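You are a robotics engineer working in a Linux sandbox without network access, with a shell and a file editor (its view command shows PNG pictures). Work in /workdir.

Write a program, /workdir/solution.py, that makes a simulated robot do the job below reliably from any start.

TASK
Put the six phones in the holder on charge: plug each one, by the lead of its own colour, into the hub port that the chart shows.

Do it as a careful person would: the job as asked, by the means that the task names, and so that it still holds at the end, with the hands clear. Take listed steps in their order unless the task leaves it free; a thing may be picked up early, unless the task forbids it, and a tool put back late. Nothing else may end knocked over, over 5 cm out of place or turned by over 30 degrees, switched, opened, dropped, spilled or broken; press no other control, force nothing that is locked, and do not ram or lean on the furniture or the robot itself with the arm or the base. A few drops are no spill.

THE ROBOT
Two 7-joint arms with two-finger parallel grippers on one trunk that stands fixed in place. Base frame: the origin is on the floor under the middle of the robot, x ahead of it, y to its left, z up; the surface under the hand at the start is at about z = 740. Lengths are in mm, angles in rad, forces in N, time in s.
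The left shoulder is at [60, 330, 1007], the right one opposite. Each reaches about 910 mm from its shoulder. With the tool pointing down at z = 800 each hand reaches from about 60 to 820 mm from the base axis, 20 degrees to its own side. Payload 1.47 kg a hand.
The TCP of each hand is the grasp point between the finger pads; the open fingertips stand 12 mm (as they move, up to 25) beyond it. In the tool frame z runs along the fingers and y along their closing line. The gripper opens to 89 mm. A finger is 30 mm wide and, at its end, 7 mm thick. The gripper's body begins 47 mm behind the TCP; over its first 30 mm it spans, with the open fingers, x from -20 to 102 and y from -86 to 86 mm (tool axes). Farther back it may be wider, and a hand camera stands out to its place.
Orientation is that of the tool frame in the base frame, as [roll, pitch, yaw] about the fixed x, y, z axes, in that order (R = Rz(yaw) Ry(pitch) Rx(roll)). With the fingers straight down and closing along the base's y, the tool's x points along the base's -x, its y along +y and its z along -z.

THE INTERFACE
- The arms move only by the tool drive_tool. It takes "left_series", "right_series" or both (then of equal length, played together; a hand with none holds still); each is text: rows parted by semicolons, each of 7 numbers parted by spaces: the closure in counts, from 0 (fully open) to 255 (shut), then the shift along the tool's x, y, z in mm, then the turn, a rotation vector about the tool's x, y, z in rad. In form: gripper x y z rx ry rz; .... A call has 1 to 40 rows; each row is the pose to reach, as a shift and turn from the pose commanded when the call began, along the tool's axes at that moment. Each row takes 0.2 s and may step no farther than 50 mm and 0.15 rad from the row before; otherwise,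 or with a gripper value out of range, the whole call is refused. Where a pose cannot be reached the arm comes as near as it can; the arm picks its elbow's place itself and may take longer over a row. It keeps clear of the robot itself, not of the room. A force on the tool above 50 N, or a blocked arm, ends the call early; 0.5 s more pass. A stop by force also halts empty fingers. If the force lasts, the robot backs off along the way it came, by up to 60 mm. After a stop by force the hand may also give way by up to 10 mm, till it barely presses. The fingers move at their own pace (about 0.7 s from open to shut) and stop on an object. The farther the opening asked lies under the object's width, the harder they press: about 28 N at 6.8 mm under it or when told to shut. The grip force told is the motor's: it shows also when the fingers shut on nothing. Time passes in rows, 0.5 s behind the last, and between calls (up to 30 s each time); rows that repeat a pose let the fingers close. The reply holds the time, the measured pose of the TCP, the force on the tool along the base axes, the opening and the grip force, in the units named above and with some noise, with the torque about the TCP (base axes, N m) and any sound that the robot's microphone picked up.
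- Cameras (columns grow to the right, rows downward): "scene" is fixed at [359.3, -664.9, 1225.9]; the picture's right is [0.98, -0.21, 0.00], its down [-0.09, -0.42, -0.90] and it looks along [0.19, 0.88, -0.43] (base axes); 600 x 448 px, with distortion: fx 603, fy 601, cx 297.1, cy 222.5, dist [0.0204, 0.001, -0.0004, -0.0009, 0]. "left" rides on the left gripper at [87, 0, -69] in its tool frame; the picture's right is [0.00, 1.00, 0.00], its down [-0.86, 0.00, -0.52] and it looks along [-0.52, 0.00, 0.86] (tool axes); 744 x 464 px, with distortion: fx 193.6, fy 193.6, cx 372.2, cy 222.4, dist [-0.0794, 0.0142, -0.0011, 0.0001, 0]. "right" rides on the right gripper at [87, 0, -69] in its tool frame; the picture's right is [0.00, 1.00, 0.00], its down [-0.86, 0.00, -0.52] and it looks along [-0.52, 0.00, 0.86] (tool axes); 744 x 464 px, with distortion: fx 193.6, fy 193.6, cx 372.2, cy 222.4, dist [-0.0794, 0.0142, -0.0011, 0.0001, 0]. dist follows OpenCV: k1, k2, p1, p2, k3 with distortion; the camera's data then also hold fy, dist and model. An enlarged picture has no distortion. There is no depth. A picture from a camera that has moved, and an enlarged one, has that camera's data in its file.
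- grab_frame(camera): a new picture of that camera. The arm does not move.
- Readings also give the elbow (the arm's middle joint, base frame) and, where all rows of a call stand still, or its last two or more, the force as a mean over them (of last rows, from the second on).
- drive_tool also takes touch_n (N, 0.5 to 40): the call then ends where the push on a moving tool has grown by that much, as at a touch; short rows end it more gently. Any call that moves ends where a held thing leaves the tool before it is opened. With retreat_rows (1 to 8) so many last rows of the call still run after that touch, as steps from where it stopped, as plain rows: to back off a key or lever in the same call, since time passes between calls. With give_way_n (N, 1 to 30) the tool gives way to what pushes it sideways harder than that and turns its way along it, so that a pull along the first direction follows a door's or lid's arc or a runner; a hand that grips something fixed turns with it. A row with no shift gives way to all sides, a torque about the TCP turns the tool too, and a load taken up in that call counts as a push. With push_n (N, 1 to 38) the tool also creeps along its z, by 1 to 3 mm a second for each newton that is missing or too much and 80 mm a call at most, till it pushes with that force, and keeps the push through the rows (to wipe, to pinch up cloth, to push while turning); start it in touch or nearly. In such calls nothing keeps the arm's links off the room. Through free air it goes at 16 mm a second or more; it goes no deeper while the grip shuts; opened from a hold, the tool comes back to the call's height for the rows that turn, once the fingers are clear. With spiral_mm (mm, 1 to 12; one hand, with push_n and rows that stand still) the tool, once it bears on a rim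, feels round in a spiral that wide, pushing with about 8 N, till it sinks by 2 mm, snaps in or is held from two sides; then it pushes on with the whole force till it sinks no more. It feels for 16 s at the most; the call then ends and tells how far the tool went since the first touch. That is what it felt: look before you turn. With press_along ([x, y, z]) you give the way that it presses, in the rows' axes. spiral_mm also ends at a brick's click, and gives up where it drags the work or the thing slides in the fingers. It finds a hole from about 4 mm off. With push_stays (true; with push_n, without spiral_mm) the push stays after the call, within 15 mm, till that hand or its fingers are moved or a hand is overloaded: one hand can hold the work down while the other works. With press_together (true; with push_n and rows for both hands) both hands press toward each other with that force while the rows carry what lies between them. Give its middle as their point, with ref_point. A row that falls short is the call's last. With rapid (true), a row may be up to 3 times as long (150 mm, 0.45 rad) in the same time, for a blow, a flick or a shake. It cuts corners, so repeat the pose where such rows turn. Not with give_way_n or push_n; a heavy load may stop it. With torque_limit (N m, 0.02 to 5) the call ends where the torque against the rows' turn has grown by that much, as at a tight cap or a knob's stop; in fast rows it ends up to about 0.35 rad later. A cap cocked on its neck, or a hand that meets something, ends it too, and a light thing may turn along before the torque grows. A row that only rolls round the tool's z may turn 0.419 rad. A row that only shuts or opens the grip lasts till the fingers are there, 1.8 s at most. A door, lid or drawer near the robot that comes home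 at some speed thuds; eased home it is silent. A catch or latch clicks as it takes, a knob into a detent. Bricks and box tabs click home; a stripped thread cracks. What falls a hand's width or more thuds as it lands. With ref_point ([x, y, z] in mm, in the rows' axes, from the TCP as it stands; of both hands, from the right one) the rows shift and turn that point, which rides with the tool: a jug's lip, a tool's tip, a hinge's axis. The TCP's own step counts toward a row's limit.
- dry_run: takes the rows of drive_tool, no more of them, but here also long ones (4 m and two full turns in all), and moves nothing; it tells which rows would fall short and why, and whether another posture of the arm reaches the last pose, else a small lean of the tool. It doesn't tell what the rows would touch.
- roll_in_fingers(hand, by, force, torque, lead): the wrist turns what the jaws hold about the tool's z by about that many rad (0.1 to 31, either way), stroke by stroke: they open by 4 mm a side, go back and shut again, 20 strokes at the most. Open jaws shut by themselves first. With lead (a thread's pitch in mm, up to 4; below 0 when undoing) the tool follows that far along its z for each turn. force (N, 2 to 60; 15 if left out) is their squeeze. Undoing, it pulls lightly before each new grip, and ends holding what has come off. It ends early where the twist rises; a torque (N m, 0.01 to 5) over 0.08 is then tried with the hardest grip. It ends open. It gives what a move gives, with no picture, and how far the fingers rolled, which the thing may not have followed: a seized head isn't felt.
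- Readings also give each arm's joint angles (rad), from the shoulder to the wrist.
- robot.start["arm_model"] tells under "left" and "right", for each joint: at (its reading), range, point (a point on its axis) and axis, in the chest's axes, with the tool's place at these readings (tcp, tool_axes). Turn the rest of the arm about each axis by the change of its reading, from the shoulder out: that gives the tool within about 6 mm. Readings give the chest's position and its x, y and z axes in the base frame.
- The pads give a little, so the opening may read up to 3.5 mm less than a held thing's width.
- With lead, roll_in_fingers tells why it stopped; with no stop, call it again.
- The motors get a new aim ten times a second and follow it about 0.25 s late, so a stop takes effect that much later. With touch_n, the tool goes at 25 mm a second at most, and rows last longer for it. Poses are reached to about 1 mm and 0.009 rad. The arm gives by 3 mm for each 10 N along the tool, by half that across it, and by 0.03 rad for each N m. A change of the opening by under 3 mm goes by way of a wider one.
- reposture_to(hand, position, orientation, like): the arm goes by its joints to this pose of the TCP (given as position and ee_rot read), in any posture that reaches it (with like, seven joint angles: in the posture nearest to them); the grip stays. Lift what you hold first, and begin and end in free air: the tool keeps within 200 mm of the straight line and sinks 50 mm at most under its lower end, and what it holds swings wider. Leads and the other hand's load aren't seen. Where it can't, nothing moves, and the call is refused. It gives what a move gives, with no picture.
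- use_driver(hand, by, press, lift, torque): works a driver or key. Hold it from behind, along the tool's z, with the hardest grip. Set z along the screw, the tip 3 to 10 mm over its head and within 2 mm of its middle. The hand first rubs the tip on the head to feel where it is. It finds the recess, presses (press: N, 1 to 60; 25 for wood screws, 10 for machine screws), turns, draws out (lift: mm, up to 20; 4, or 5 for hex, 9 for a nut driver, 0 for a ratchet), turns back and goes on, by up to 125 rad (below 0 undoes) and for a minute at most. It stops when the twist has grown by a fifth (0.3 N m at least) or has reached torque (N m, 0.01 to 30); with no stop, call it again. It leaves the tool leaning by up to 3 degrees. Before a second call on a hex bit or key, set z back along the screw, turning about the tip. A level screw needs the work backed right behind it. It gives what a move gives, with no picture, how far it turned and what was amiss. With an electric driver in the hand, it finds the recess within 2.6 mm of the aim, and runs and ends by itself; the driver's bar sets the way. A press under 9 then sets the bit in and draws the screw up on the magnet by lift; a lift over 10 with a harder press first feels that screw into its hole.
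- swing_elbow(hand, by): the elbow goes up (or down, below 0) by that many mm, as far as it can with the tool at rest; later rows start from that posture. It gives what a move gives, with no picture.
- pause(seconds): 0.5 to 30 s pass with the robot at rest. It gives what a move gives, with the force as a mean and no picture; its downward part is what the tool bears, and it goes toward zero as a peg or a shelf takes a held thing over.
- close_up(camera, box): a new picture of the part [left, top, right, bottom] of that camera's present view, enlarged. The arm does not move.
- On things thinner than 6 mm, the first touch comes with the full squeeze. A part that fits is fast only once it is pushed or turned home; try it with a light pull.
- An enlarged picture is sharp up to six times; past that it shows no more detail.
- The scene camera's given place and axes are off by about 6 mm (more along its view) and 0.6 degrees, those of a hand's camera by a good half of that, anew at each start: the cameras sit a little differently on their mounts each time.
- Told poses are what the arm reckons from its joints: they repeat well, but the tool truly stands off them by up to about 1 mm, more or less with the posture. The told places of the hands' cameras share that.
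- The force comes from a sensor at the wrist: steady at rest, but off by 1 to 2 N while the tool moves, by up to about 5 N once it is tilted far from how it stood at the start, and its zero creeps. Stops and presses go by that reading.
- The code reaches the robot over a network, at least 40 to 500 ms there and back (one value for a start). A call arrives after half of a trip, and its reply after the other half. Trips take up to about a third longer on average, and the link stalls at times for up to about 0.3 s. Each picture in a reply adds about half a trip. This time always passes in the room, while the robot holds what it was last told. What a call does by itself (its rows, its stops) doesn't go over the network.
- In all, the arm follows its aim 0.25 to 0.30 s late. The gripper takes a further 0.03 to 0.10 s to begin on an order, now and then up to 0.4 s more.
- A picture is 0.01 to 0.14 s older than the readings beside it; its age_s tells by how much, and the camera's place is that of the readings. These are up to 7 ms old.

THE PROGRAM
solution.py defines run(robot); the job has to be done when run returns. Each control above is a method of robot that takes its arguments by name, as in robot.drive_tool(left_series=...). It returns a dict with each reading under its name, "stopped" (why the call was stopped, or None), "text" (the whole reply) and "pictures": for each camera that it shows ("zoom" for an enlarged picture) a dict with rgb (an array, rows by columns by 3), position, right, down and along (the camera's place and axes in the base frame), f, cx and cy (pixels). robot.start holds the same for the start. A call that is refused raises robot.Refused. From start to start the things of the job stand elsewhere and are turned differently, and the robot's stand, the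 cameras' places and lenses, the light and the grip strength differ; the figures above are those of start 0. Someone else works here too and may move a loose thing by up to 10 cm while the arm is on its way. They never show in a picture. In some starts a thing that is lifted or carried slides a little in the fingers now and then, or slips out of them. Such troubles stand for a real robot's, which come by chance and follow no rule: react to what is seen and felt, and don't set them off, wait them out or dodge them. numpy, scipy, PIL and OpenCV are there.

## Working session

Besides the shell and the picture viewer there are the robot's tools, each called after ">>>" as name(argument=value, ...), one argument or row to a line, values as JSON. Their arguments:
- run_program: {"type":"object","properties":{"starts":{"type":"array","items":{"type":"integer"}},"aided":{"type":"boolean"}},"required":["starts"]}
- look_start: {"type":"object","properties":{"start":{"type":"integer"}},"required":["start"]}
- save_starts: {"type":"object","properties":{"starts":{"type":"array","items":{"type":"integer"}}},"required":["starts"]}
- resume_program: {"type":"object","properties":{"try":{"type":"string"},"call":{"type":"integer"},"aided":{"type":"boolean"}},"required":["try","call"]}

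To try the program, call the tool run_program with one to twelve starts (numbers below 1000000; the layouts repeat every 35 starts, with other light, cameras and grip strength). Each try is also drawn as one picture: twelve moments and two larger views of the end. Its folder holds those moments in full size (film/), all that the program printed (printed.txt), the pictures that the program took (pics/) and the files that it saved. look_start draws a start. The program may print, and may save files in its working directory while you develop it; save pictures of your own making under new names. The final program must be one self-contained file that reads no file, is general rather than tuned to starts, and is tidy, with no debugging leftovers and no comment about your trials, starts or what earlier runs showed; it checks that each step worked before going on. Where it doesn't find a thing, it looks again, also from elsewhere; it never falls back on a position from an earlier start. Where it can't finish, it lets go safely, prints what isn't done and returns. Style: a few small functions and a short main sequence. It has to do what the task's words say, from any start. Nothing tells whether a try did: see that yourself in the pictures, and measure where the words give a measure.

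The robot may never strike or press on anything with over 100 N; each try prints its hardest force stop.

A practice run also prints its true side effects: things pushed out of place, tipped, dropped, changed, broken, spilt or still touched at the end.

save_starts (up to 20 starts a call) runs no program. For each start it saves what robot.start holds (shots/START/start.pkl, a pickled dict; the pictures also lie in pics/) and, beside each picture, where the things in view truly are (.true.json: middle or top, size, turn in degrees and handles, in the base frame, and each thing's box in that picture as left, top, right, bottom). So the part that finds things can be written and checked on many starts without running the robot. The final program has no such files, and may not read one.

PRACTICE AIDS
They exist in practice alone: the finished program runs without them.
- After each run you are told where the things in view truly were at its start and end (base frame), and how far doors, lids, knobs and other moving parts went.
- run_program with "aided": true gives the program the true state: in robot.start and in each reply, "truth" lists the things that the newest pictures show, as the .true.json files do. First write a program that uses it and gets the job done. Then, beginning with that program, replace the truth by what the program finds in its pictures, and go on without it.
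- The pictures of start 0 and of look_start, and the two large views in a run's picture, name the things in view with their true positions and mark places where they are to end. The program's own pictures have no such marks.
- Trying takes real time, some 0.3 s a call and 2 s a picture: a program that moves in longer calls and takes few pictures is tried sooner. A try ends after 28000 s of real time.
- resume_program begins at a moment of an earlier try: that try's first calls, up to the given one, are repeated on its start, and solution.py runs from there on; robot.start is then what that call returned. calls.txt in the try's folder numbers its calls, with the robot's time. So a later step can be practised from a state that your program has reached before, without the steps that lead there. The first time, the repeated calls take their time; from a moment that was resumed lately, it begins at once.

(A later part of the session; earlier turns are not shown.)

```bash
cd /workdir && cat src/a_head.py src/b_arm.py
```

```text
"""Puts six phones on charge, each by the lead of its colour and in the hub port that the chart shows.

The hand cameras find the hub, the phones and the chart. For each lead the hand on its side picks up the small plug
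and lifts it until the wide plug hangs free. The other hand takes that one in the air and plugs it into the hub, and
then the first plugs the phone in. A plug counts as seated once it has snapped in and has not popped out again.
A step that fails raises Setback, and the next one is chosen from what the hands then hold.
"""
import itertools
from collections import namedtuple

import cv2
import numpy as np
from scipy.optimize import least_squares, linear_sum_assignment
from scipy.spatial.transform import Rotation as Rot

X, Y, Z = np.eye(3)
TABLE = 740.0
PAINTS = {"red": (0.62, 0.17, 0.15), "blue": (0.16, 0.28, 0.54), "green": (0.19, 0.47, 0.27),
          "yellow": (0.88, 0.71, 0.13), "purple": (0.52, 0.35, 0.75), "white": (1.0, 1.0, 1.0)}

# A plug: width, thickness and length of its body, radius of its edges, length of its tip, size of its socket.
Kind = namedtuple("Kind", "name width thick length radius tip socket")
WIDE = Kind("wide", 16.05, 9.0, 28.0, 1.9, 9.0, (6.6, 14.2))
FLAT = Kind("flat", 13.1, 8.0, 26.0, 1.9, 7.0, (5.0, 10.5))
ROUND = Kind("round", 10.15, 10.15, 27.5, 5.07, 12.0, (4.8, 4.8))
CABLE = Kind("cable", 4.0, 4.0, 36.0, 2.0, 0.0, None)
STEPS, MISSES, ROUNDS = 20, 8, 2  # A lead gets so many steps or misses in a row, and so many such rounds.
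BEVEL = 1.8
PORTS = np.outer(85 - 34 * np.arange(6), Y)


class Setback(Exception):
    """A step did not work out."""


def need(outcome, otherwise):
    """The outcome of a step, which has to be a good one."""
    if not outcome:
        raise Setback(otherwise)
    return outcome


def attempt(step, *arguments):
    """Takes a step; returns what went wrong in it, or None."""
    try:
        step(*arguments)
    except (Setback, ValueError, cv2.error) as setback:  # A fit that breaks down is a setback like any other.
        note('SETBACK' if isinstance(setback, Setback) else 'ERROR ' + __import__('traceback').format_exc(), setback) #DEV
        return str(setback)
    return None


def unit(v):
    return np.asarray(v, float) / np.linalg.norm(v)


def turn(vector):
    return Rot.from_rotvec(vector).as_matrix()


def frame(z, x):
    """The rotation with this z axis whose x axis lies nearest to x."""
    z = unit(z)
    x = unit(x - z * np.dot(x, z))
    return np.column_stack([x, np.cross(z, x), z])


# ---- The arms --------------------------------------------------------------------------------------------------------

ARM = np.s_[-6:]  # Of the balls that cover an arm, those behind its hand.


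class Chain:
    """Kinematics of one arm."""

    def __init__(self, start, side):
        model = start["arm_model"][side]
        chest, origin = np.array(start["chest axes"]).T, np.array(start["chest position"])
        self.zero, self.range = np.array(model["at"]), np.array(model["range"])
        self.range[3] = 0.75, 3.08  # The elbow is kept from being stretched out or folded up.
        self.points = np.array(model["point"]) @ chest.T + origin
        self.axes = np.array([unit(chest @ a) for a in model["axis"]])
        self.tcp, self.tool = chest @ model["tcp"] + origin, chest @ np.array(model["tool_axes"]).T

    def forward(self, q):
        """The TCP, the tool's axes and each joint's point and axis, for one posture or an array of them."""
        steps = turn(((q - self.zero)[..., None] * self.axes).reshape(-1, 3)).reshape(*q.shape, 3, 3)
        R, t, points, axes = np.broadcast_to(np.eye(3), (*q.shape[:-1], 3, 3)), 0, [], []
        for point, axis, step in zip(self.points, self.axes, np.moveaxis(steps, -3, 0)):
            points.append(R @ point + t)
            axes.append(R @ axis)
            R = R @ step
            t = points[-1] - R @ point
        return R @ self.tcp + t, R @ self.tool, np.array(points), np.array(axes)

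    def offset(self, q, p, R):
        """How far a posture misses a pose, how each joint moves the tool, and the joints' points and axes."""
        at, tool, points, axes = self.forward(q)
        miss = np.r_[p - at, 300 * Rot.from_matrix(R @ tool.T).as_rotvec()]
        return miss, np.vstack([np.cross(axes, at - points).T, 300 * axes.T]), points, axes

    def follow(self, q, p, R):
        """The postures that a straight move to a pose goes through, and how far the last one misses it."""
        path = []
        for remaining in [*range(10, 0, -1), 1, 1]:
            miss, J, _, _ = self.offset(q, p, R)
            q = q + np.linalg.solve(J.T @ J + 30 * np.eye(7), J.T @ miss / remaining)
            path.append(q)
        return np.array(path), np.linalg.norm(miss)

    def inverse(self, p, R, seed, wall):
        """Joints near the seed for a pose, clear of their limits and of the wall, and how far they miss it."""
        q, low, high = seed.copy(), self.range[:, 0] + 0.3, self.range[:, 1] - 0.3
        stay = np.array([1, 1, 4, 1, 1, 1, 1.0])
        for _ in range(60):
            miss, J, points, axes = self.offset(q, p, R)
            over = np.clip(q, low, high) - q
            elbow = points[3] + 100 * axes[3]
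            outward, beyond = np.cross(axes, elbow - points)[:, 1] * (np.arange(7) < 3), elbow[1] + 75 - wall
            H = J.T @ J + np.diag(stay + 400 * (over != 0) + 30) + 0.01 * np.outer(outward, outward) * (beyond > 0)
            step = np.linalg.solve(H, J.T @ miss + stay * (seed - q) + 400 * over - 0.01 * outward * max(beyond, 0))
            q = q + step * min(1, 0.4 / np.abs(step).max())
            if np.abs(step).max() < 1e-3:
                break
        return q, np.linalg.norm(miss)

    def legal(self, q):
        return (q > self.range[:, 0] + 0.12).all() and (q < self.range[:, 1] - 0.12).all()

    def elbow(self, q):
        return self.forward(q)[2][3]

    def outermost(self, q):
        """How far to the left the elbow's housing gets in some postures."""
        _, _, points, axes = self.forward(q)
        return np.max(points[3, ..., 1] + 100 * axes[3, ..., 1]) + 45

    def strain(self, q):
        """How awkward a posture is: near a limit, wrist straight, elbow low or far out."""
        elbow = self.elbow(q)
        room = np.minimum(q - self.range[:, 0], self.range[:, 1] - q)
        shortfalls = [*(6 * (0.45 - room)), 8 * (0.4 - abs(q[5])), (1080 - elbow[2]) / 50, (abs(elbow[1]) - 400) / 25]
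        return np.sum(np.maximum(shortfalls, 0) ** 2) + 0.2 * q[2] ** 2

    def postures(self, p, R, wall):
        """All distinct postures that reach a pose."""
        wrist = p - 247 * R[:, 2] - self.points[0]
        heading, found = np.arctan2(wrist[1], wrist[0]) * self.axes[0, 2], []
        wrists = (0, 1), (0, -0.7), (1.7, 0.9), (-1.7, 0.9)
        arms = [(swivel, 0.3, *wrist) for swivel in (0, 0.9, -0.9) for wrist in wrists]
        for swivel, q2, q5, q6 in arms + [(-1.1, 1, -2.3, 0.6), (1.1, 1, 2.3, 0.6)]:
            seed = np.array([heading - swivel, q2, swivel, 1.9, q5, q6, 0])
            _, tool, _, axes = self.forward(seed)
            roll = np.arctan2(np.cross(tool[:, 0], R[:, 0]) @ axes[6], tool[:, 0] @ R[:, 0])
            for seed[6] in [roll] + [roll - 2 * np.pi * np.sign(roll)] * int(abs(roll) > 2.3):
                q, miss = self.inverse(p, R, seed, wall)
                if miss < 2.5 and self.legal(q) and all(np.abs(q - other).max() > 0.4 for other in found):
                    found.append(q)
        return found

    def balls(self, q, opening):
        """Middles and radii of balls that cover the hand, the wrist and the elbow."""
        p, R, points, axes = self.forward(q)
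        middles, radii = hand_balls(p, R, opening)
        arm = [points[5] + 45 * axes[5], points[5] - 45 * axes[5], (points[3] + 2 * points[5]) / 3,
               (2 * points[3] + points[5]) / 3, points[3], points[3] + 100 * axes[3]]
        return np.concatenate([middles, np.stack(arm, -2)], -2), np.r_[radii, 45, 45, 55, 55, 55, 55]

    def bulk(self, q, opening):
        """The larger of those balls, and more for the upper arm and its column."""
        middles, radii = self.balls(q, opening)
        shoulder = self.points[1]
        upper = [*np.linspace(shoulder, self.elbow(q), 3, endpoint=False), shoulder - 100 * Z, shoulder - 200 * Z]
        return np.vstack([middles[-12:], upper]), np.r_[radii[-12:], np.full(len(upper), 50)]

    def effort(self, q0, q1):
        """How much the joints and the tool turn between two postures."""
        tools = Rot.from_matrix(self.forward(np.linspace(q0, q1, 9))[1])
        return 0.05 * np.abs(q1 - q0).sum() + 0.5 * (tools[1:] * tools[:-1].inv()).magnitude().sum()


def between(postures, count):
    """The postures with so many steps from each to the next."""
    legs = [np.linspace(a, b, count, endpoint=False) for a, b in zip(postures, postures[1:])]
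    return np.vstack([*legs, postures[-1]])


def hand_balls(p, R, opening):
    """Middles and radii of balls that cover the fingers, the gripper, its camera and the wrist."""
    half = opening / 2
    side = [(11, half + 3.5, 20, 4), (-11, half + 3.5, 20, 4), (8, half + 7, 8, 7.5), (-8, half + 7, 8, 7.5),
            (0, half + 6, -16, 14), (0, 0.7 * half + 44, -42, 12), (0, 26, -68, 27), (0, 20, -115, 34)]
    balls = np.array([(x, s * y, z, r) for x, y, z, r in side for s in (1, -1)]
                     + [(-40, 0, -98, 24), (95, 0, -80, 24), (0, 0, -175, 45), (0, 0, -247, 45)])
    return p[..., None, :] + balls[:, :3] @ R.swapaxes(-1, -2), balls[:, 3]


class Hand:
    """One arm with its gripper and camera."""

    def __init__(self, robot, side, bench):
        self.robot, self.side, self.bench, self.chain = robot, side, bench, Chain(robot.start, side)
        self.sign, self.closure, self.other = 1 if side == "left" else -1, 0, None
        self.held, self.firm = None, False  # The plug in the tool's frame, and whether it can be plugged in like that.
        self.mount, self.white = np.zeros(6), np.full(3, 210.0)
        self.read(robot.start)
        self.lens = robot.start["pictures"][side]
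        eye, axes = View(self.lens, self).told
        self.camera = self.R.T @ (eye - self.p), self.R.T @ axes

    def read(self, reply):
        get = lambda name: np.array(reply[f"{self.side}_{name}"], float)
        self.p, self.R = get("position"), Rot.from_euler("xyz", get("ee_rot")).as_matrix()
        self.q, self.force, self.width = get("joint angles"), get("force"), float(get("width"))
        self.stopped = reply["stopped"]
        self.reply = reply #DEV

    def keeps(self, reply):
        """Reads a reply, and tells whether what the hand held is still held as it was."""
        self.read(reply)
        if self.held and (self.width < 1.2 or self.firm and abs(self.width - self.held.kind.width) > 1.3):
            self.held, self.firm = self.held if self.width >= 1.2 else None, False
            return False
        return True

    def hear(self, reply):
        """Takes in the readings after a move, which must not have lost a plug or run into something."""
        self.bench.sounds += str(reply.get("heard"))
        own, other = self.keeps(reply), self.other.keeps(reply)
        need(own and (other or self.held), "a plug slipped in the fingers")
        need(not any(word in (self.stopped or "") for word in ("limit", "blocked")), "the arm ran into something")

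    def move(self, p=None, R=None, opening=None, step=35.0, rest=0, **options):
        """A straight move of the TCP, after which `rest` rows stand still."""
        if p is not None:
            path, _ = self.chain.follow(self.q, p, self.R if R is None else R)
            limit = max(self.bench.wall, self.chain.outermost(self.q) + 1)
            need(self.chain.outermost(path) < limit, "the elbow has no room")
        if opening is not None:
            self.closure = int(np.clip(round(255 * (1 - opening / 88.7)), 0, 255))
        shift = np.zeros(3) if p is None else self.R.T @ (p - self.p)
        spin = np.zeros(3) if R is None else Rot.from_matrix(self.R.T @ R).as_rotvec()
        count = int(min(40 - rest, max(np.linalg.norm(shift) / step, np.linalg.norm(spin) / 0.14) + 1))
        shares = [*np.linspace(0, 1, count + 1)[1:], *[1] * rest]
        rows = [f"{self.closure} " + " ".join(f"{v:.4f}" for v in s * np.r_[shift, spin]) for s in shares]
        try:
            self.hear(self.robot.drive_tool(**{f"{self.side}_series": "; ".join(rows)}, **options))
        except self.robot.Refused as refusal:
            raise Setback("a move was refused") from refusal
        log('move', self, p, R, options) #DEV

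    def room(self, q):
        """How far each part of the arm stays from solid things and the other arm, and from the shunned ones."""
        middles, radii = self.chain.balls(q, self.width)
        others, sizes = self.other.chain.bulk(self.other.q, self.other.width)
        apart = (np.linalg.norm(middles[..., None, :] - others, axis=-1) - sizes - 55).min(-1)
        boxes = np.array([*self.bench.boxes, block(self.chain.points[1], [-60, -60], [60, 60, 0])])
        solid = np.min([distance(middles, boxes), middles[..., 2] - TABLE, apart], axis=0)
        return np.array([solid, distance(middles, self.bench.shunned)]) - radii

    def reaches(self, p, R, q, margin, parts=slice(None)):
        """Whether the arm gets from a posture to a pose nearby, and keeps so far from solid things there."""
        q, miss = self.chain.inverse(p, R, q, self.bench.wall)
        return miss < 3 and self.chain.legal(q) and self.room(q)[0, parts].min() > margin

    def choices(self, p, R):
        """The postures for a pose, and those near the wall once more with the elbow farther in."""
        chain, wall = self.chain, self.bench.wall
        found = chain.postures(p, R, wall)
        return found + [chain.inverse(p, R, q, wall - 50)[0] for q in found if chain.outermost(q) > wall - 80]

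    def glide(self, postures, R, *places):
        """Where straight moves through some places take those of the postures whose arm stays clear on the way."""
        for p in places:
            paths = [self.chain.follow(q, p, R) for q in postures]
            postures = [path[-1] for path, miss in paths
                        if miss < 3 and self.chain.legal(path) and self.room(path)[0, :, ARM].min() > 0]
        return postures

    def route(self, goal, arch):
        """Postures on a clear way to a goal posture, on which the TCP arches up by about so much; or None."""
        shares, chain = np.linspace(0, 1, 7)[:, None], self.chain
        line = self.q + shares * (goal - self.q)
        start, finish = chain.forward(line[[0, -1]])[0]
        wanted = start + shares * (finish - start) + 4 * arch * shares * (1 - shares) * Z
        least = np.minimum(self.room(line[[0, -1]]).min(1, keepdims=True), 22) - 8
        bent = lambda v: line + np.pad(v.reshape(-1, 7), ((1, 1), (0, 0)))

        def costs(v):
            q = bent(v)
            tight = np.maximum(least + 6 - self.room(between(q, 3)), 0)
            beyond = q - np.clip(q, chain.range[:, 0] + 0.12, chain.range[:, 1] - 0.12)
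            terms = np.diff(q, axis=0), (chain.forward(q)[0] - wanted) / 200, tight / 10, 10 * beyond
            return np.concatenate([term.ravel() for term in terms])

        def direct(q):
            stray = np.linalg.norm(chain.forward(np.linspace(q[0], q[-1], len(q)))[0] - chain.forward(q)[0], axis=1)
            return stray.max() < 35 and (self.room(np.linspace(q[0], q[-1], 6 * len(q))) > least).all()

        easy = direct(line) and np.linalg.norm(chain.forward(line)[0] - wanted, axis=1).max() < 45
        q = line if easy else bent(least_squares(costs, np.zeros(35), max_nfev=12, ftol=0.01).x)
        route = []
        while len(q) > 1:
            stop = next((i for i in range(len(q) - 1, 0, -1) if direct(q[:i + 1])), None)
            if stop is None:
                return None
            route.append(q[stop])
            q = q[stop:]
        return route

    def reposture(self, q, pose=None, splits=4):
        """A move by the joints, in halves if it is long or is refused; tells whether it got there."""
        p, R = pose or self.chain.forward(q)[:2]
        halves = lambda: self.reposture((self.q + q) / 2, None, splits - 1) and self.reposture(q, pose, splits - 1)
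        if splits > 1 and np.abs(q - self.q).max() > 1.4:
            return halves()
        try:
            self.hear(self.robot.reposture_to(hand=self.side, position=p.tolist(), like=q.tolist(),
                                              orientation=Rot.from_matrix(R).as_euler("xyz").tolist()))
            log('repo', self, p, R, np.round(q - self.q, 2)) #DEV
        except self.robot.Refused:
            note('REFUSED', splits, self.side, self.q, q, self.other.q) #DEV
            if splits:
                return halves()
            self.move(p, R)
        return not self.stopped and np.linalg.norm(self.p - p) < 15

    def travel(self, p, R, goals=None):
        """A move through free air to a pose; tells whether it got there."""
        goals = self.chain.postures(p, R, self.bench.wall) if goals is None else goals
        goals = [q for q in goals if self.room(q)[0].min() > 3]
        for goal in sorted(goals, key=lambda q: self.chain.strain(q) + self.chain.effort(self.q, q))[:3]:
            route = self.route(goal, 0) or self.route(goal, 150)
            if not route: note('NOROUTE', self.side, self.q, goal) #DEV
            if route and all(self.reposture(q) for q in route[:-1]) and self.reposture(goal, (p, R)):
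                return True
        note('NOTRAVEL', self.side, p, R.ravel(), len(goals)) #DEV
        return False

    def shift(self, p, R):
        """A short move through free air that keeps the arm's posture; tells whether it got there."""
        goal, _ = self.chain.inverse(p, R, self.q, self.bench.wall)
        return self.reaches(p, R, self.q, 3) and self.travel(p, R, [goal])

    def aim(self, eye, target, up=X):
        """Carries the camera to a place from which it looks at a target."""
        R = frame(target - eye, np.cross(target - eye, up)) @ self.camera[1].T
        return self.travel(eye - R @ self.camera[0], R)

    def look(self, points, margin=6):
        """An enlarged picture that holds the given points."""
        whole = View(self.lens, self)
        whole.told = self.p + self.R @ self.camera[0], self.R @ self.camera[1]
        pixels, size = whole.place(self.mount).project(points), np.array(whole.rgb.shape[1::-1], float)
        half = size * np.clip(np.max((np.ptp(pixels, axis=0) / 2 + margin) / size), 1 / 12, 0.4)
        middle = np.clip((pixels.min(0) + pixels.max(0)) / 2, half, size - half)
        box = [int(round(v)) for v in (*(middle - half), *(middle + half))]
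        reply = self.robot.close_up(camera=self.side, box=box)
        self.reply = {**self.reply, 'truth': reply.get('truth')} #DEV
        return View(reply["pictures"]["zoom"], self)
```

```bash
cd /workdir && cat src/f_lead.py src/f_survey.py src/g_pick.py src/d_bench.py
```

```text
# ---- The leads -------------------------------------------------------------------------------------------------------

class End:
    """One plug of a lead, with the socket that it belongs in, the colour round that socket and its hand."""

    def __init__(self, hand, colour, kind, at, face):
        self.hand, self.colour, self.kind, self.at, self.face = hand, colour, kind, at, face
        self.done, self.pops = False, 0  # Whether it sits, and how many pops had been heard when it last did.

    def __str__(self):
        return f"the {self.colour} lead's plug for the {'hub' if self.kind is WIDE else 'phone'}"


class Lead:
    """A lead with its two ends, the hub's first, and the hand on whose side it lies."""

    def __init__(self, hand, colour, port, socket, kind):
        self.hand, self.colour, self.moved, self.tried, self.failures, self.trouble = hand, colour, False, [], 0, None
        self.port, self.phone = End(hand.other, colour, WIDE, port, "white"), End(hand, colour, kind, socket, colour)
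        self.ends = [self.port, self.phone]

    @property
    def loose(self):
        return [end for end in self.ends if not end.done]

    @property
    def done(self):
        return not self.loose


# ---- Looking round ---------------------------------------------------------------------------------------------------

def rise(hand, height=TABLE + 175):
    """Takes the hand straight up to a height, unless it is higher."""
    place = np.array([*hand.p[:2], height])
    if hand.p[2] < height and (hand.glide([hand.q], hand.R, place) or not hand.shift(place, hand.R)):
        hand.move(place, step=25)


def park(hand):
    """Takes the hand up and out of the way."""
    place = hand.bench.hub * [0, 1, 1] + [400, 310 * hand.sign, 260]
    if np.linalg.norm(hand.p - place) > 20:
        rise(hand)
        hand.travel(place, frame([0.2, 0, -1], X))


def tuck(hand):
    """Turns the shoulder a little so that the elbow gets away from the window post, if it stands close to that."""
    steps = np.pad(around(0, 0.1, 0.12, 0.1), ((0, 0), (0, 4)))
    gaps = lambda q: hand.room(np.linspace(hand.q, q, 5))[..., -1].sum(1) @ [2, 1]
    if hand.room(hand.q)[1, -1] < 14:
        hand.reposture(max(np.clip(hand.q + steps, *(hand.chain.range + [0.15, -0.15]).T), key=gaps))


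def sight_hub(hands):
    """A first place for the hub, from the pictures at the start or else from above the table."""
    hub, score = max((find_hub(View(hand.lens, hand)) for hand in hands), key=lambda found: found[1])
    for eye in ([480, 0, 1080], [420, -100, 1120], [540, 60, 1120]):
        if score < 0.62 and hands[0].aim(np.array(eye), np.array([*eye[:2], TABLE])):
            hub, score = find_hub(hands[0].look(around(np.array([*eye[:2], TABLE]), 400, 400, 0)))
    need(score >= 0.62, "the hub is not to be seen")
    return hub


def calibrate(hand):
    """Finds the camera's mount and colour cast, and the hub, from three views of the ports; returns the first."""
    bench, views, side = hand.bench, [], hand.sign * Y
    for eye, target, up in ((-60 * X + 70 * side + 200 * Z, -60 * X + 70 * side, X),
                            (-110 * X + 20 * side + 190 * Z, 30 * X + 20 * side, X),
                            (-100 * X + 60 * side + 190 * Z, 40 * X + 60 * side, -X)):
        if hand.aim(bench.hub + eye, bench.hub + target, up):
            views.append(hand.look(around(bench.hub - 15 * X, 35, 125, 0)))
    hand.white = hub_white(need(views, "the hub is out of reach")[0], bench.hub)
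    for view in views:
        view.white = hand.white
    hand.mount, bench.hub, heading = fit_ports(views, bench.hub)
    bench.heading = heading if abs(heading) > 0.02 else 0.0
    bench.update()
    return views[0].place(hand.mount)


def survey_phones(hand):
    """The sockets of the phones on the hand's side, from as many views as it takes."""
    hub, views, phones = hand.bench.hub, [], {}
    for x, y in ((130, 50), (130, 150), (100, 100), (150, 0)):
        if 2 * len(phones) < len(PAINTS) and hand.aim(hub + [x, y * hand.sign, 290], hub + [x + 30, y * hand.sign, 0]):
            views.append(hand.look(around(hub + [160, 110 * hand.sign, 95], 20, 115, 0)))
            phones = {c: s for c, s in find_phones(views, hub).items() if (s[0][1] - hub[1]) * hand.sign > 0}
    return phones


def survey_chart(hand, hub_view):
    """The port for each colour."""
    bench = hand.bench
    for eye in ([0, 0, 290], [40, -50, 320], [-40, 30, 260]):
        if hand.aim(bench.hub + eye, bench.hub + [330, 0, 50]):
            chart = hand.look(bench.hub + np.array([[290, 280, 80], [290, -280, 80], [370, 0, 370]]))
            ports = read_chart(chart, hub_view, bench.hub + PORTS @ turn(Z * bench.heading).T)
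            if ports:
                return ports
    raise Setback("the chart cannot be read")


def survey(hands):
    """Finds the hub, the phones and the chart, and lists the leads from the middle outward."""
    bench, phones = hands[0].bench, {}
    if bench.hub is None:
        bench.hub = sight_hub(hands)
        bench.update()
    for hand in hands:
        park(hand.other)
        attempt(tuck, hand)
        hub_view = calibrate(hand)
        phones[hand] = survey_phones(hand)
    ports = survey_chart(hand, hub_view)
    leads = [Lead(hand, colour, ports[colour], *socket) for hand in hands for colour, socket in phones[hand].items()]
    bench.leads = sorted(leads, key=lambda lead: abs(lead.phone.at[1] - bench.hub[1] + 15))
    bench.update()
    need(len(leads) == len(PAINTS), "its phone is not to be seen")


def sits(hand, end):
    """Whether a hand's camera shows an end's plug standing over its socket."""
    view, body = hand.look(around(end.at + 15 * Z, 15, 15, 25)), sheet(end.at + 20 * Z, 6, 3, 1.0, unit(X + Z), Y)
    dump(f'{tag()}_inspect_{end.colour}', view, socket=end.at); note('inspect', end, round(find_socket(view, end.at, end.kind, end.face, 3)[1], 2), round(float(view.sample(body, view.paint(end.colour)).mean()), 2)) #DEV
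    covered = find_socket(view, end.at, end.kind, end.face, 3)[1] < 0.85
    return covered and view.sample(body, view.paint(end.colour)).max() > 0.3


def inspect(hand):
    """Looks, from elsewhere too if need be, whether the plugs of the leads on the hand's side are still in."""
    bench, looks = hand.bench, 0
    unseen = ends = [end for lead in bench.leads if lead.hand is hand for end in lead.ends if end.done]
    park(hand.other)
    for x, y in ((-60, 70), (0, 10), (-100, 130)):
        if unseen and hand.aim(bench.hub + [x, y * hand.sign, 320], bench.hub + [-20, y * hand.sign, 0]):
            unseen, looks = [end for end in unseen if not sits(hand, end)], looks + 1
    for end in ends * bool(looks):
        end.done, end.pops = end not in unseen, bench.sounds.count("pop")
    bench.update()


# ---- Picking a lead up -----------------------------------------------------------------------------------------------

# A grip on a lying plug: with the camera over its lead (1) or over its tip (-1), and the tool's lean and roll.
Grip = namedtuple("Grip", "way lean roll")
FIRM_GRIPS = [Grip(1, lean, roll) for roll in (0, 0.12, -0.12) for lean in (0.21, 0.32, 0.45)]
TURNED_GRIPS = [Grip(-1, lean, 0) for lean in (0, 0.25)]
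CLIMB = 150 * Z


def detour(lead, end, plug):
    """How much more work it makes if an end's hand picks the lead up by that plug or stretch of cable."""
    makeshift = (plug.kind is not end.kind) + (plug.kind is CABLE)
    return (0.2 if lead.moved else 0.6) * (end is lead.port) + 0.35 * makeshift


def search(lead):
    """The ways to pick a lead up, the best first: the end whose hand does it, and a plug or a stretch of cable."""
    kinds, found = [end.kind for end in lead.loose], []
    tries = lambda plug: sum(np.linalg.norm(middle_of(plug) - at) < 15 for at in lead.tried)
    wanted = lambda plug: plug.score > 0.6 and not tries(plug) and plug.kind in (kinds if lead.tried else kinds[-1:])
    spots = [(40, 160), (70, 290), (70, 30), (-70, 20), (-70, 220)]
    for x, y in spots[::-1] + [(-40, -170), (70, -170)] if lead.moved else spots:
        hand, spot = lead.hand if y > 0 else lead.hand.other, lead.hand.bench.hub + [x, y * lead.hand.sign, -30]
        if any(map(wanted, found)):
            break
        park(hand.other)
        if hand.aim(spot + 300 * Z, spot - 40 * X):
            view = hand.look(around(spot + 30 * X, 130, 170, 0))
            found += lying_plugs(view, hand.bench, lead.colour, kinds)
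            dump(f'{tag()}_search_{lead.colour}', view, plugs=found); note('search', x, y, [brief(p) for p in found if p.kind is not CABLE][-3:]) #DEV
            found += lying_cable(view, hand.bench, lead.colour)
    cost = lambda end, plug: detour(lead, end, plug) + 0.5 * tries(plug) - plug.score
    return sorted(itertools.product(lead.loose, found), key=lambda way: cost(*way))


def grips_for(lead, end, plug):
    """An end's own plug is only taken so that it can be plugged in, the rest only from a lead that is all loose."""
    if plug.kind is end.kind:
        return [] if on_edge(plug) else FIRM_GRIPS
    return FIRM_GRIPS[:3] + TURNED_GRIPS if lead.loose == lead.ends else []


def gap(plug):
    """How far the fingers are open when they come down."""
    return max(spans(plug)[0] + 6, 13)


def grip_pose(plug, grip):
    """The TCP's pose for a lying plug: leaning over its lead, with the fingers short of its front."""
    R = turn(X * grip.roll) @ frame([np.sin(grip.lean), 0, -np.cos(grip.lean)], -grip.way * X)
    corners = around(24 * Z, 15, gap(plug) / 2 + 6, 0) @ R.T
    p = [plug.kind.length / 2 - 3.5 - corners[:, 0].max(), 24 * -R[1, 2], -spans(plug)[1] / 2 - corners[:, 2].min()]
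    return middle_of(plug) + level_axes(plug) @ p, level_axes(plug) @ R


def postures_for(hand, p, R, opening):
    """Postures from which the hand can come down to a low pose, if that is clear of everything."""
    middles, radii = hand_balls(p + np.outer([3, 30, 60, 90], Z), R, opening)
    if (distance(middles, hand.bench.boxes) - radii).min() < 1:
        return []
    return hand.glide(hand.choices(p, R), R, p + CLIMB)


def approach(lead, ways):
    """Takes a hand over the lead in the first of the ways that has a clear grip; returns that way and the grip."""
    for end, plug in ways:
        lead.tried.append(middle_of(plug))
        for grip in grips_for(lead, end, plug):
            hand, (p, R) = end.hand, grip_pose(plug, grip)
            park(hand.other)
            if hand.travel(p + CLIMB, R, postures_for(hand, p, R, gap(plug))):
                note('grip', hand.side, plug.kind.name, grip) #DEV
                hand.move(p + 45 * Z, R, step=30)
                return end, plug, grip
    raise Setback("it lies out of sight or out of reach")


def close_look(lead, hand, plug):
    """The plug, or the stretch of cable, as it shows from just above."""
    view = hand.look(around(middle_of(plug), 36, 36, 0))
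    if plug.kind is CABLE:
        stretches = lying_cable(view, hand.bench, lead.colour)
        seen = [s if s.axes[:, 0] @ plug.axes[:, 0] > 0 else flipped(s) for s in stretches]
    else:
        sight = view.eye - plug.at
        middle = middle_of(plug) - sight / sight[2] * (spans(plug)[1] - plug.kind.thick) / 2
        seen = [settle(view, plug.colour, [end.kind for end in lead.loose], middle, level_axes(plug)[:, 0])]
    dump(f'{tag()}_close_{plug.colour}', view, plugs=seen, guess=plug); [note('close', brief(s), 'moved', np.round(s.at - plug.at, 1), truth_of(view, s)) for s in sorted(seen, key=lambda s: np.linalg.norm(s.at - plug.at))[:1]] #DEV
    seen = need([s for s in seen if s.score > 0.4], "it does not lie where it seemed to")
    return min(seen, key=lambda s: np.linalg.norm(s.at - plug.at))


def reach_for(lead):
    """Brings a hand over a lead, anew if that lies otherwise than it seemed; returns its end, the plug and the grip."""
    ways = search(lead)
    for _ in range(3):
        end, first, grip = approach(lead, ways)
        plug = close_look(lead, end.hand, first)
        as_seen = np.linalg.norm(plug.at - first.at) < 12 and plug.axes[:, 0] @ first.axes[:, 0] > 0.9
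        if as_seen and grip in grips_for(lead, end, plug):
            return end, plug, grip
        rise(end.hand)
        ways = [(end, plug)] + [way for way in ways if way[1] is not first]
    raise Setback("it does not lie where it seemed to")


def touch_down(hand, p, R, opening):
    """Lowers the fingers beside a plug till they touch; returns how far over the table that is."""
    hand.move(p + 16 * Z, R, opening, step=20, rest=1)
    hand.move(p - 4 * Z, R, step=3, touch_n=3)
    note('touch', round(hand.p[2] - p[2], 1)) #DEV
    height = hand.p[2] - p[2]
    hand.move(p + (height + 0.7) * Z)
    return height


def close_on(hand, plug):
    """Closes the fingers on a plug, which they turn square to them."""
    at, way = (hand.R.T @ v * [1, 0, 1] for v in (middle_of(plug) - hand.p, plug.axes[:, 0]))
    hand.move(opening=0, rest=1)
    note('width', hand.width) #DEV
    need(hand.width > 1.5, "the fingers missed it")
    hand.held = plug._replace(at=at + plug.kind.length / 2 * unit(way), axes=frame(np.cross(way, Y), way))
    hand.firm = -1.0 < hand.width - plug.kind.width < 0.6


def release(hand):
    """Opens the fingers a little."""
    hand.held = None
    hand.move(opening=hand.width + 6, rest=1)


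def fetch(lead):
    """Picks a lead up from the table: by a plug that the same hand will plug in, else by whatever can be had."""
    for end in lead.loose:
        end.hand.move(opening=30)
    end, plug, grip = reach_for(lead)
    height = touch_down(end.hand, *grip_pose(plug, grip), gap(plug))
    need(height < (5.5 if len(lead.tried) > 2 else 2.8), "something lies close beside it")
    close_on(end.hand, plug)
    end.hand.firm &= plug.kind is end.kind and height < 2.8
    lead.moved, lead.tried = True, []
    rise(end.hand, end.hand.p[2] + CLIMB[2])


# ---- The bench -------------------------------------------------------------------------------------------------------

def distance(points, boxes):
    """How far points lie from the nearest of some boxes; below zero within one."""
    out = np.maximum(boxes[:, 0] - points[..., None, :], points[..., None, :] - boxes[:, 1])
    return (np.linalg.norm(np.maximum(out, 0), axis=-1) + np.minimum(out.max(-1), 0)).min(-1)


def block(top, low, high):
    """A box that stands on the floor, with its sides and top given from a point."""
    return [[*(top[:2] + low), 0], top + high]


class Bench:
    """The room, as boxes: the solid things, and those to pass at a distance (a window post, the leads' arches)."""

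    def __init__(self):
        self.hub, self.heading, self.wall, self.leads, self.sounds = None, 0.0, 450.0, [], ""
        self.boxes = self.shunned = np.full((1, 2, 3), -1e4)

    def update(self):
        hub, tops = self.hub, np.array([lead.phone.at for lead in self.leads]).reshape(-1, 3)
        self.wall = hub[1] + 435
        boxes = [block(hub, [-41, -107], [31, 107, 0]), block(hub, [130, -229], [192, 229, 16]),
                 block(hub, [275, -330], [900, 900, 900]), block(hub, [-900, 435], [900, 900, 900]),
                 block(hub, [-170, -900], [900, -385, -5])]
        boxes += [block(top, [-8, -38], [8, 38, 0]) for top in tops]
        for way in (1, -1):
            if ((tops[:, 1] - hub[1]) * way > 0).sum() < len(PAINTS) / 2:
                boxes.append(block(hub + 112 * way * Y, [150, -112], [172, 112, 102]))
        for end in (end for lead in self.leads for end in lead.ends if end.done):
            boxes += [block(end.at, [-5, -8], [5, 8, 36]), block(end.at, [-2, -2], [2, 2, 75])]
        arches = [block(at, [-35, -40], [35, 40, 85]) for lead in self.leads if lead.done
                  for at in np.linspace(lead.port.at, lead.phone.at, 3)]
        self.boxes, self.shunned = np.array(boxes), np.array([block(hub, [-512, 427], [-464, 900, 900]), *arches])

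    def landing(self, eye, point, height):
        """Where a thing of that height would lie if it shows in line with a point; None if it would hang."""
        levels = np.arange(TABLE + 70, TABLE - 0.5, -1.0)
        line = eye + (point - eye) * ((levels + height - eye[2]) / (point[2] - eye[2]))[:, None]
        inside = np.r_[distance(line - height * Z, self.boxes) < 0, True]
        at = line[max(inside.argmax() - 1, 0)]
        resting = at[2] < TABLE + 1 + height or distance(at - (height + 2) * Z, self.boxes) < -0.5
        return at if resting and distance(np.linspace(at + 3 * Z, eye, 80), self.boxes).min() > 0 else None
```

```bash
cd /workdir && cat src/h_hang.py src/dev.py src/z_dev.py
```

```text
# ---- Passing a lead from hand to hand --------------------------------------------------------------------------------

def station(hand):
    """Where a hand lets a plug hang for the other one, and the level way along which that one comes."""
    hub = hand.bench.hub
    out = max(hand.sign * hub[1] + 165, 120)
    return np.array([hub[0] - 50, hand.sign * out, hub[2] + 55]), turn(Z * hand.sign * max(0.25, out / 620))[:, 0]


def trailing(hand, way, lean):
    """The tool's axes with which the held lead leaves the fingers backward from a level way."""
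    return frame(lean * way - Z, way * np.sign(hand.held.axes[0, 0]))


def hang(hand, turned=0.0, dangle=None):
    """Lifts the held lead until it hangs free, and eases its lower plug, so far from the TCP, to the station."""
    spot, way = station(hand)
    way, elbow = turn(Z * turned) @ way, hand.chain.elbow
    top, R = spot + 45 * way + 430 * Z if dangle is None else spot - dangle, trailing(hand, way, 0.75)
    upright = [q for q in hand.choices(top, R) if q[5] > 0 and abs(elbow(q)[1]) > 200 and elbow(q)[2] > 1200]
    for share in (0, 0.4, 0.7, 1):
        lift = np.array([*(hand.p + share * (top - hand.p))[:2], top[2]])
        low = lift - 180 * Z * (hand.p[2] < top[2] - 80)
        if hand.travel(low, R, hand.glide(upright, R, lift, low)):
            if share: note('share', share) #DEV
            for p in (lift, top):
                hand.move(p, R, step=np.linalg.norm(p - hand.p) / 12.5 + 0.1)
            return
    raise Setback("it cannot be lifted")


def put_down(hand, spot, way):
    """Lays what the hand holds on the table, with the lead trailing backward from a level way."""
    R = trailing(hand, way, 0.25)
    if hand.travel(spot + CLIMB, R, hand.glide(hand.choices(spot, R), R, spot + CLIMB)):
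        hand.move(spot + 10 * Z, step=20)
        hand.move(spot - 10 * Z, step=4, touch_n=3)
    else: note('DROP') #DEV
    release(hand)
    rise(hand)


def lay_out(hand):
    """Lays the lead that a hand holds along the clear strip before the hub, from the hand's side across the middle."""
    middle, way = hand.bench.hub * [1, 0.5, 1] - 100 * X, -hand.sign * Y
    park(hand.other)
    hang(hand)
    for out, lean in ((220, 0.25), (200, 0.5), (170, 0)):
        start, R = middle - out * way + 400 * Z, trailing(hand, way, lean)
        landed = start + 50 * way - 110 * Z
        if hand.travel(start, R, hand.glide(hand.choices(landed, R), R, start)):
            note('lay', 220 - out, lean) #DEV
            hand.hear(hand.robot.pause(seconds=4.0))
            hand.move(landed, step=10)
            break
    put_down(hand, middle + 70 * way, way)


def air_pose(plug, back=0.0, lean=0.25):
    """The TCP's pose for a plug that points down, or so far before it; the fingers stay short of its front."""
    R = frame([np.sin(lean), 0, -np.cos(lean)], -X)
    return plug.at + plug.axes @ ([-3, 0, back - 10] - R @ [-15, 0, 24]), plug.axes @ R


def seated(end):
    """An end's plug as it sits in its socket."""
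    return Plug(end.colour, end.kind, end.at + Z, turn(Z * end.hand.bench.heading) @ frame(-X, -Z))


def bring(end, p, R):
    """Travels to a pose, best with the wrist bent up and in a posture that gets to an end's port as well."""
    hand, goals = end.hand, end.hand.choices(p, R)
    gets_on = lambda q: end.kind is not WIDE or hand.reaches(*air_pose(seated(end)), q, 10, ARM)
    best = [q for q in goals if q[5] > 0.6 and gets_on(q)]
    if not best: note('STRAIGHT', end, hand.q, *goals) #DEV
    return hand.travel(p, R, best) or hand.travel(p, R, goals)


def toward(plug, way):
    """The plug with that side as its top which looks against a level way."""
    if plug.kind is ROUND:
        return plug._replace(axes=frame(np.cross(plug.axes[:, 0], np.cross(plug.axes[:, 0], way)), plug.axes[:, 0]))
    return plug._replace(axes=plug.axes * ([1, 1, 1] if plug.axes[:, 2] @ way < 0 else [1, -1, -1]))


def still_view(hand, points, colour):
    """A picture taken once nothing of that colour swings in it any more."""
    view = hand.look(points)
    for _ in range(12):
        hand.hear(hand.robot.pause(seconds=1.0))
        last, view = view, hand.look(points)
        note('hang', hand.reply['t'], (abs(view.paint(colour) - last.paint(colour)) > 0.5).mean().round(5)) #DEV
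        if (abs(view.paint(colour) - last.paint(colour)) > 0.5).mean() < 0.002:
            break
    return view


def sight_hanging(end):
    """The end's hanging plug, or None, from two views side by side, and the second of these."""
    hand, (spot, way) = end.hand, station(end.hand.other)
    p, R = air_pose(Plug(end.colour, end.kind, spot + 50 * Z, frame(-way, -Z)), 110)
    aside = 80 * hand.sign * np.cross(Z, way)
    need(bring(end, p + aside, R) or bring(end, p - aside, R), "the other hand cannot get to it")
    views = [still_view(hand, around(spot + 20 * Z, 40, 40, 70), end.colour)]
    hand.move(p, R, rest=1)
    views.append(hand.look(around(spot + 20 * Z, 40, 40, 70)))
    plug = hanging_plug(views, end.colour, end.kind, spot, way)
    [dump(f'{tag()}_hang_{end.colour}', view, plugs=[plug] if plug else [], spot=spot, way=way) for view in views]; note('pair', plug and (np.round(plug.at - spot, 1), np.round(Rot.from_matrix(frame(-way, -Z).T @ toward(plug, way).axes).as_rotvec(), 2), round(float(plug.score), 2), truth_of(views[1], plug))) #DEV
    return plug, views[1]


def askew(plug, way):
    """How far a hanging plug is turned from facing a hand that comes along a level way."""
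    facing = -toward(plug, way).axes[:, 2]
    return np.arctan2(np.cross(way, facing)[2], way @ facing)


def lean_for(hand, plug):
    """A lean with which the hand can take a hanging plug without a change of posture; or None."""
    way = station(hand.other)[1]
    clear = lambda lean: all(hand.reaches(*air_pose(toward(plug, way), back, lean), hand.q, 5) for back in (0, 40))
    return next(filter(clear, (0.25, 0.4, 0.12)), None) if abs(askew(plug, way)) < 0.5 else None


def present(holder, plug, turned):
    """Turns and shifts the hanging lead so that the other hand can take its plug; returns the holder's new turn."""
    spot, way = station(holder)
    turns = [holder.sign * ((holder.sign * (turned - askew(plug, way) + extra) + 2.3) % np.pi - 2.3)
             for extra in (0, 0.25, -0.25, 0.45, -0.45)]
    fits = lambda new: lean_for(holder.other, plug._replace(at=spot, axes=turn(Z * (new - turned)) @ plug.axes))
    new = next(filter(fits, turns), turns[0])
    note('present', round(turned, 2), round(new, 2), fits(new)) #DEV
    hang(holder, new, turn(Z * (new - turned)) @ (plug.at - holder.p))
    return new


def take(end, plug, view, lean):
    """The end's hand closes on its hanging plug, after a look from near by."""
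    hand, way = end.hand, station(end.hand.other)[1]
    need(hand.shift(*air_pose(toward(plug, way), 40, lean)), "its plug hangs out of reach")
    near = hand.look(around(middle_of(plug), 22, 22, 28))
    plug = toward(fit_plug([view, near], fit_plug([near], plug, HANGING), HANGING), way)
    dump(f'{tag()}_near_{end.colour}', near, plugs=[plug]); note('near', lean, np.round(Rot.from_matrix(frame(-way, -Z).T @ plug.axes).as_rotvec(), 2), round(plug.score, 2), truth_of(near, plug)) #DEV
    need(plug.score > 0.4, "its plug does not hang where it seemed to")
    hand.move(*air_pose(plug, 0, lean), step=15, rest=1)
    close_on(hand, plug)


def hand_over(end, misses):
    """Lets the lead hang by its other plug, turned otherwise after a miss, and takes this end's with its own hand."""
    holder = end.hand.other
    turned = -1.0 * holder.sign * misses
    end.hand.move(opening=50)
    park(end.hand)
    hang(holder, turned)
    for _ in range(3):
        plug, view = sight_hanging(end)
        lean = lean_for(end.hand, need(plug, "no plug hangs from it"))
        if lean:
            take(end, plug, view, lean)
            holder.firm &= end.kind is WIDE
            return
        turned = present(holder, plug, turned)
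    raise Setback("its plug hangs out of reach")


def make_way(lead):
    """With a plug in each hand: slackens the lead, if need be after setting the wide plug upright at the station."""
    holder, end, (spot, way) = lead.phone.hand, lead.port, station(lead.phone.hand)
    gets_to = lambda p: np.linalg.norm(holder.p - p) < 20 or holder.shift(p, holder.R) or holder.travel(p, holder.R)
    lowers = lambda: any(gets_to(end.at + [30, 125 * holder.sign, z]) for z in (335, 365, 395, 425))
    upright = air_pose(Plug(end.colour, end.kind, spot + 30 * Z, frame(-way, -Z)))
    need(lowers() or bring(end, *upright) and lowers(), "it cannot be slackened")


def hand_down(holder):
    """With a plug in each hand: lays the upper one on the table, as the other hand makes room."""
    taker, (spot, way) = holder.other, station(holder)
    for dip in (0.8, 4):
        aside = taker.p + [0, 130 * taker.sign, 20], frame(X - dip * Z, Z)
        if any(holder.shift(holder.p + [x, y * holder.sign, -100], holder.R) for x, y in ((0, 0), (50, 0), (40, 40))):
            taker.shift(*aside) or taker.travel(*aside)
        else: note('SHORT lowering') #DEV
    put_down(holder, spot - 55 * Z, way)


import pickle, time
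_T0 = time.time()
_LOG = open('log.txt', 'w') if __name__ != 'lib' else None
def note(*a):
    print(*a, file=_LOG, flush=True)
def log(kind, h, p, R, extra=''):
    e = '' if R is None else np.round(Rot.from_matrix(h.R.T @ R).as_rotvec(), 3)
    note(f"  {kind} {h.side[0]} t={h.reply['t']} rt={time.time()-_T0:.0f} p={h.p} err={'' if p is None else np.round(h.p - p, 1)} {e} F={h.force} w={h.width} q={np.round(h.q,2)} {extra}", (h.stopped or '')[:160], *[f'{k}: {v}' for k, v in h.reply.items() if not k.startswith(('left', 'right', 'chest', 'text', 'truth', 'stopped', 'pictures', 'arm_model')) and k != 't'])
def dump(name, v, **kw):
    d = dict(v.__dict__); d['paints'] = {}; ok, d['rgb'] = cv2.imencode('.png', v.rgb[..., ::-1]); d.update(kw)
    for k in ('plugs',):
        if k in d: d[k] = [(p.colour, p.kind.name, p.at, p.axes, p.score) for p in d[k]]
    if 'guess' in d: p = d['guess']; d['guess'] = (p.colour, p.kind.name, p.at, p.axes, p.score)
    pickle.dump(d, open(name + '.pkl', 'wb'))


_N = [0]
def tag():
    _N[0] += 1
    return f'{_N[0]:03d}'
def brief(p):
    a = p.axes[:, 0]
    return f"{p.colour} {p.kind.name} {np.round(p.at, 1)} yaw={np.degrees(np.arctan2(a[1], a[0])):.0f} dip={np.degrees(np.arcsin(-a[2])):.0f} roll={np.degrees(np.arcsin(p.axes[2, 1])):.0f} s={p.score:.2f}"
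def truth_of(view, p, hand=None):
    for t in (hand.reply.get('truth') if hand else view.truths) or []:
        if t['name'] == f"{p.colour} {'wide' if p.kind is WIDE else 'small'} plug":
            return f"TRUE {t['centre']} yaw {t['yaw']} tilt {t['tilt']} z {t['foot_top_z']}" + ('' if hand or not hasattr(p, 'axes') else f" err {np.round(p.at + p.axes[:, 0] * (p.kind.tip - t['size'][2] / 2) - t['centre'], 1)}")
    return ''




_run = run
_CALLS = [0]
class _Count:
    def __init__(self, robot): self.r = robot; self.start = robot.start; self.Refused = robot.Refused
    def __getattr__(self, name):
        def call(**kw):
            out = getattr(self.r, name)(**kw); _CALLS[0] += 1
            if out.get('heard') and 'snap' != out['heard']: note('HEARD', out['heard'])
            if out.get('t', 0) > 2400: raise TimeoutError('dev limit')
            return out
        return call
def run(robot):
    import traceback
    np.set_printoptions(precision=2, suppress=True, linewidth=250)
    try:
        _run(_Count(robot))
    except Exception:
        note(traceback.format_exc()); print('CRASH', traceback.format_exc().strip().split('\n')[-1][:200])
    note('END cpu', round(time.process_time()), 'real', round(time.time() - _T0))
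```

```bash
cd /workdir && cat tmp/probe3.py; echo ------; cat tmp/probe2.py | head -70; ls runs | tail -20; grep -n "def on_edge" -A8 src/e_plug.py; grep -n "def spans" -A6 src/e_plug.py;  grep -n "def level_axes" -A6 src/e_plug.py
```

```text
def setup(robot):
    b = Bench()
    st = dict(robot.start)
    st['pictures'] = {s: robot.grab_frame(camera=s)['pictures'][s] for s in ('left', 'right')}
    st.update({k: v for k, v in robot.pause(seconds=0.5).items() if k != 'pictures'})
    class W:
        Refused = robot.Refused; start = st
        def __getattr__(s, n): return getattr(robot, n)
    L, Rr = hands = [Hand(W(), side, b) for side in ("left", "right")]
    L.other, Rr.other = Rr, L
    for h in hands: h.closure = int(round(255 * (1 - h.width / 88.7)))
    b.hub = np.array([544, 30, 775.]); b.update()
    return b, L, Rr
def run(robot):
    b, L, Rr = setup(robot)
    note(L.p, L.width, Rr.p)
    note(Rr.aim(np.array([500, -200, 900.]), np.array([600, 130, 870.]), Z))
    def shots():
        t = tag()
        dump(f'{t}_a', View(robot.close_up(camera='scene', box=[230, 50, 480, 290])['pictures']['zoom'], L))
        dump(f'{t}_b', Rr.look(around(np.array([580, 130, 870.]), 130, 0, 90)))
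        dump(f'{t}_c', View(robot.grab_frame(camera='left')['pictures']['left'], L))
    shots()
    for d in ([-40, 0, 4], [-25, 0, 35], [-41, 0, 13], [-41, 0, 13], [-41, 0, 13]):
        L.move(L.p + d, step=12, rest=2); shots()
------
def run(robot):
    b = Bench()
    L, Rr = hands = [Hand(robot, side, b) for side in ("left", "right")]
    L.other, Rr.other = Rr, L
    b.hub = np.array([544, 30, 775.]); b.update()
    note(attempt(lambda: L.hear(robot.swing_elbow(hand='left', by=0))), L.q)
    q, _ = L.chain.inverse(L.p, L.R, L.q, b.wall - 160)
    note(q, L.chain.outermost(q)); note(attempt(L.reposture, q), L.q, L.stopped)
    park(Rr)
    for i, eye in enumerate(([380, -50, 1300], [250, 0, 1150], [420, 0, 1450], [300, -100, 1400])):
        ok = Rr.aim(np.array(eye, float), np.array([0, 500, 1300.]), Z)
        note(i, ok)
        if ok:
            dump(f'wall{i}', Rr.look(around(np.array([0, 500, 1300.]), 350, 0, 300)))
    Rr.travel(np.array([400, -280, 1035.]), frame([0.2, 0, -1], X))
    for i, eye in enumerate(([450, 380, 1300], [450, 250, 1350], [400, 350, 1150])):
        ok = L.aim(np.array(eye, float), np.array([0, 500, 1300.]), Z)
        note(i, ok)
        if ok:
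            dump(f'wallL{i}', L.look(around(np.array([0, 500, 1300.]), 100, 150, 200)))
032_start67
032_start68
032_start69
032_start74
032_start84
032_start96
033_start51
036_start105
036_start106
036_start107
036_start108
036_start110
036_start111
036_start112
036_start113
036_start114
036_start115
036_start116
036_start117
037_start116
117:def on_edge(plug):
118-    return plug.kind is not ROUND and abs(plug.axes[2, 1]) > 0.6
119-
120-
121-def footprint(plug, ahead, half_length, half_width):
122-    """Points in a level strip along a lying plug, about a place so far ahead of its front."""
123-    return sheet(plug.at + ahead * plug.axes[:, 0], half_length, half_width, 1.0, *level_axes(plug).T[:2])
124-
125-
110:def spans(plug):
111-    """How broad and how high the plug lies."""
112-    kind, (c, s) = plug.kind, abs(plug.axes[2, :0:-1])
113-    core = np.array([kind.width, kind.thick]) - 2 * kind.radius
114-    return core @ [[c, s], [s, c]] + 2 * kind.radius
115-
116-
105:def level_axes(plug):
106-    """The plug's way on the table, the way across it, and up."""
107-    return frame(Z, plug.axes[:, 0])
108-
109-
110-def spans(plug):
111-    """How broad and how high the plug lies."""
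```

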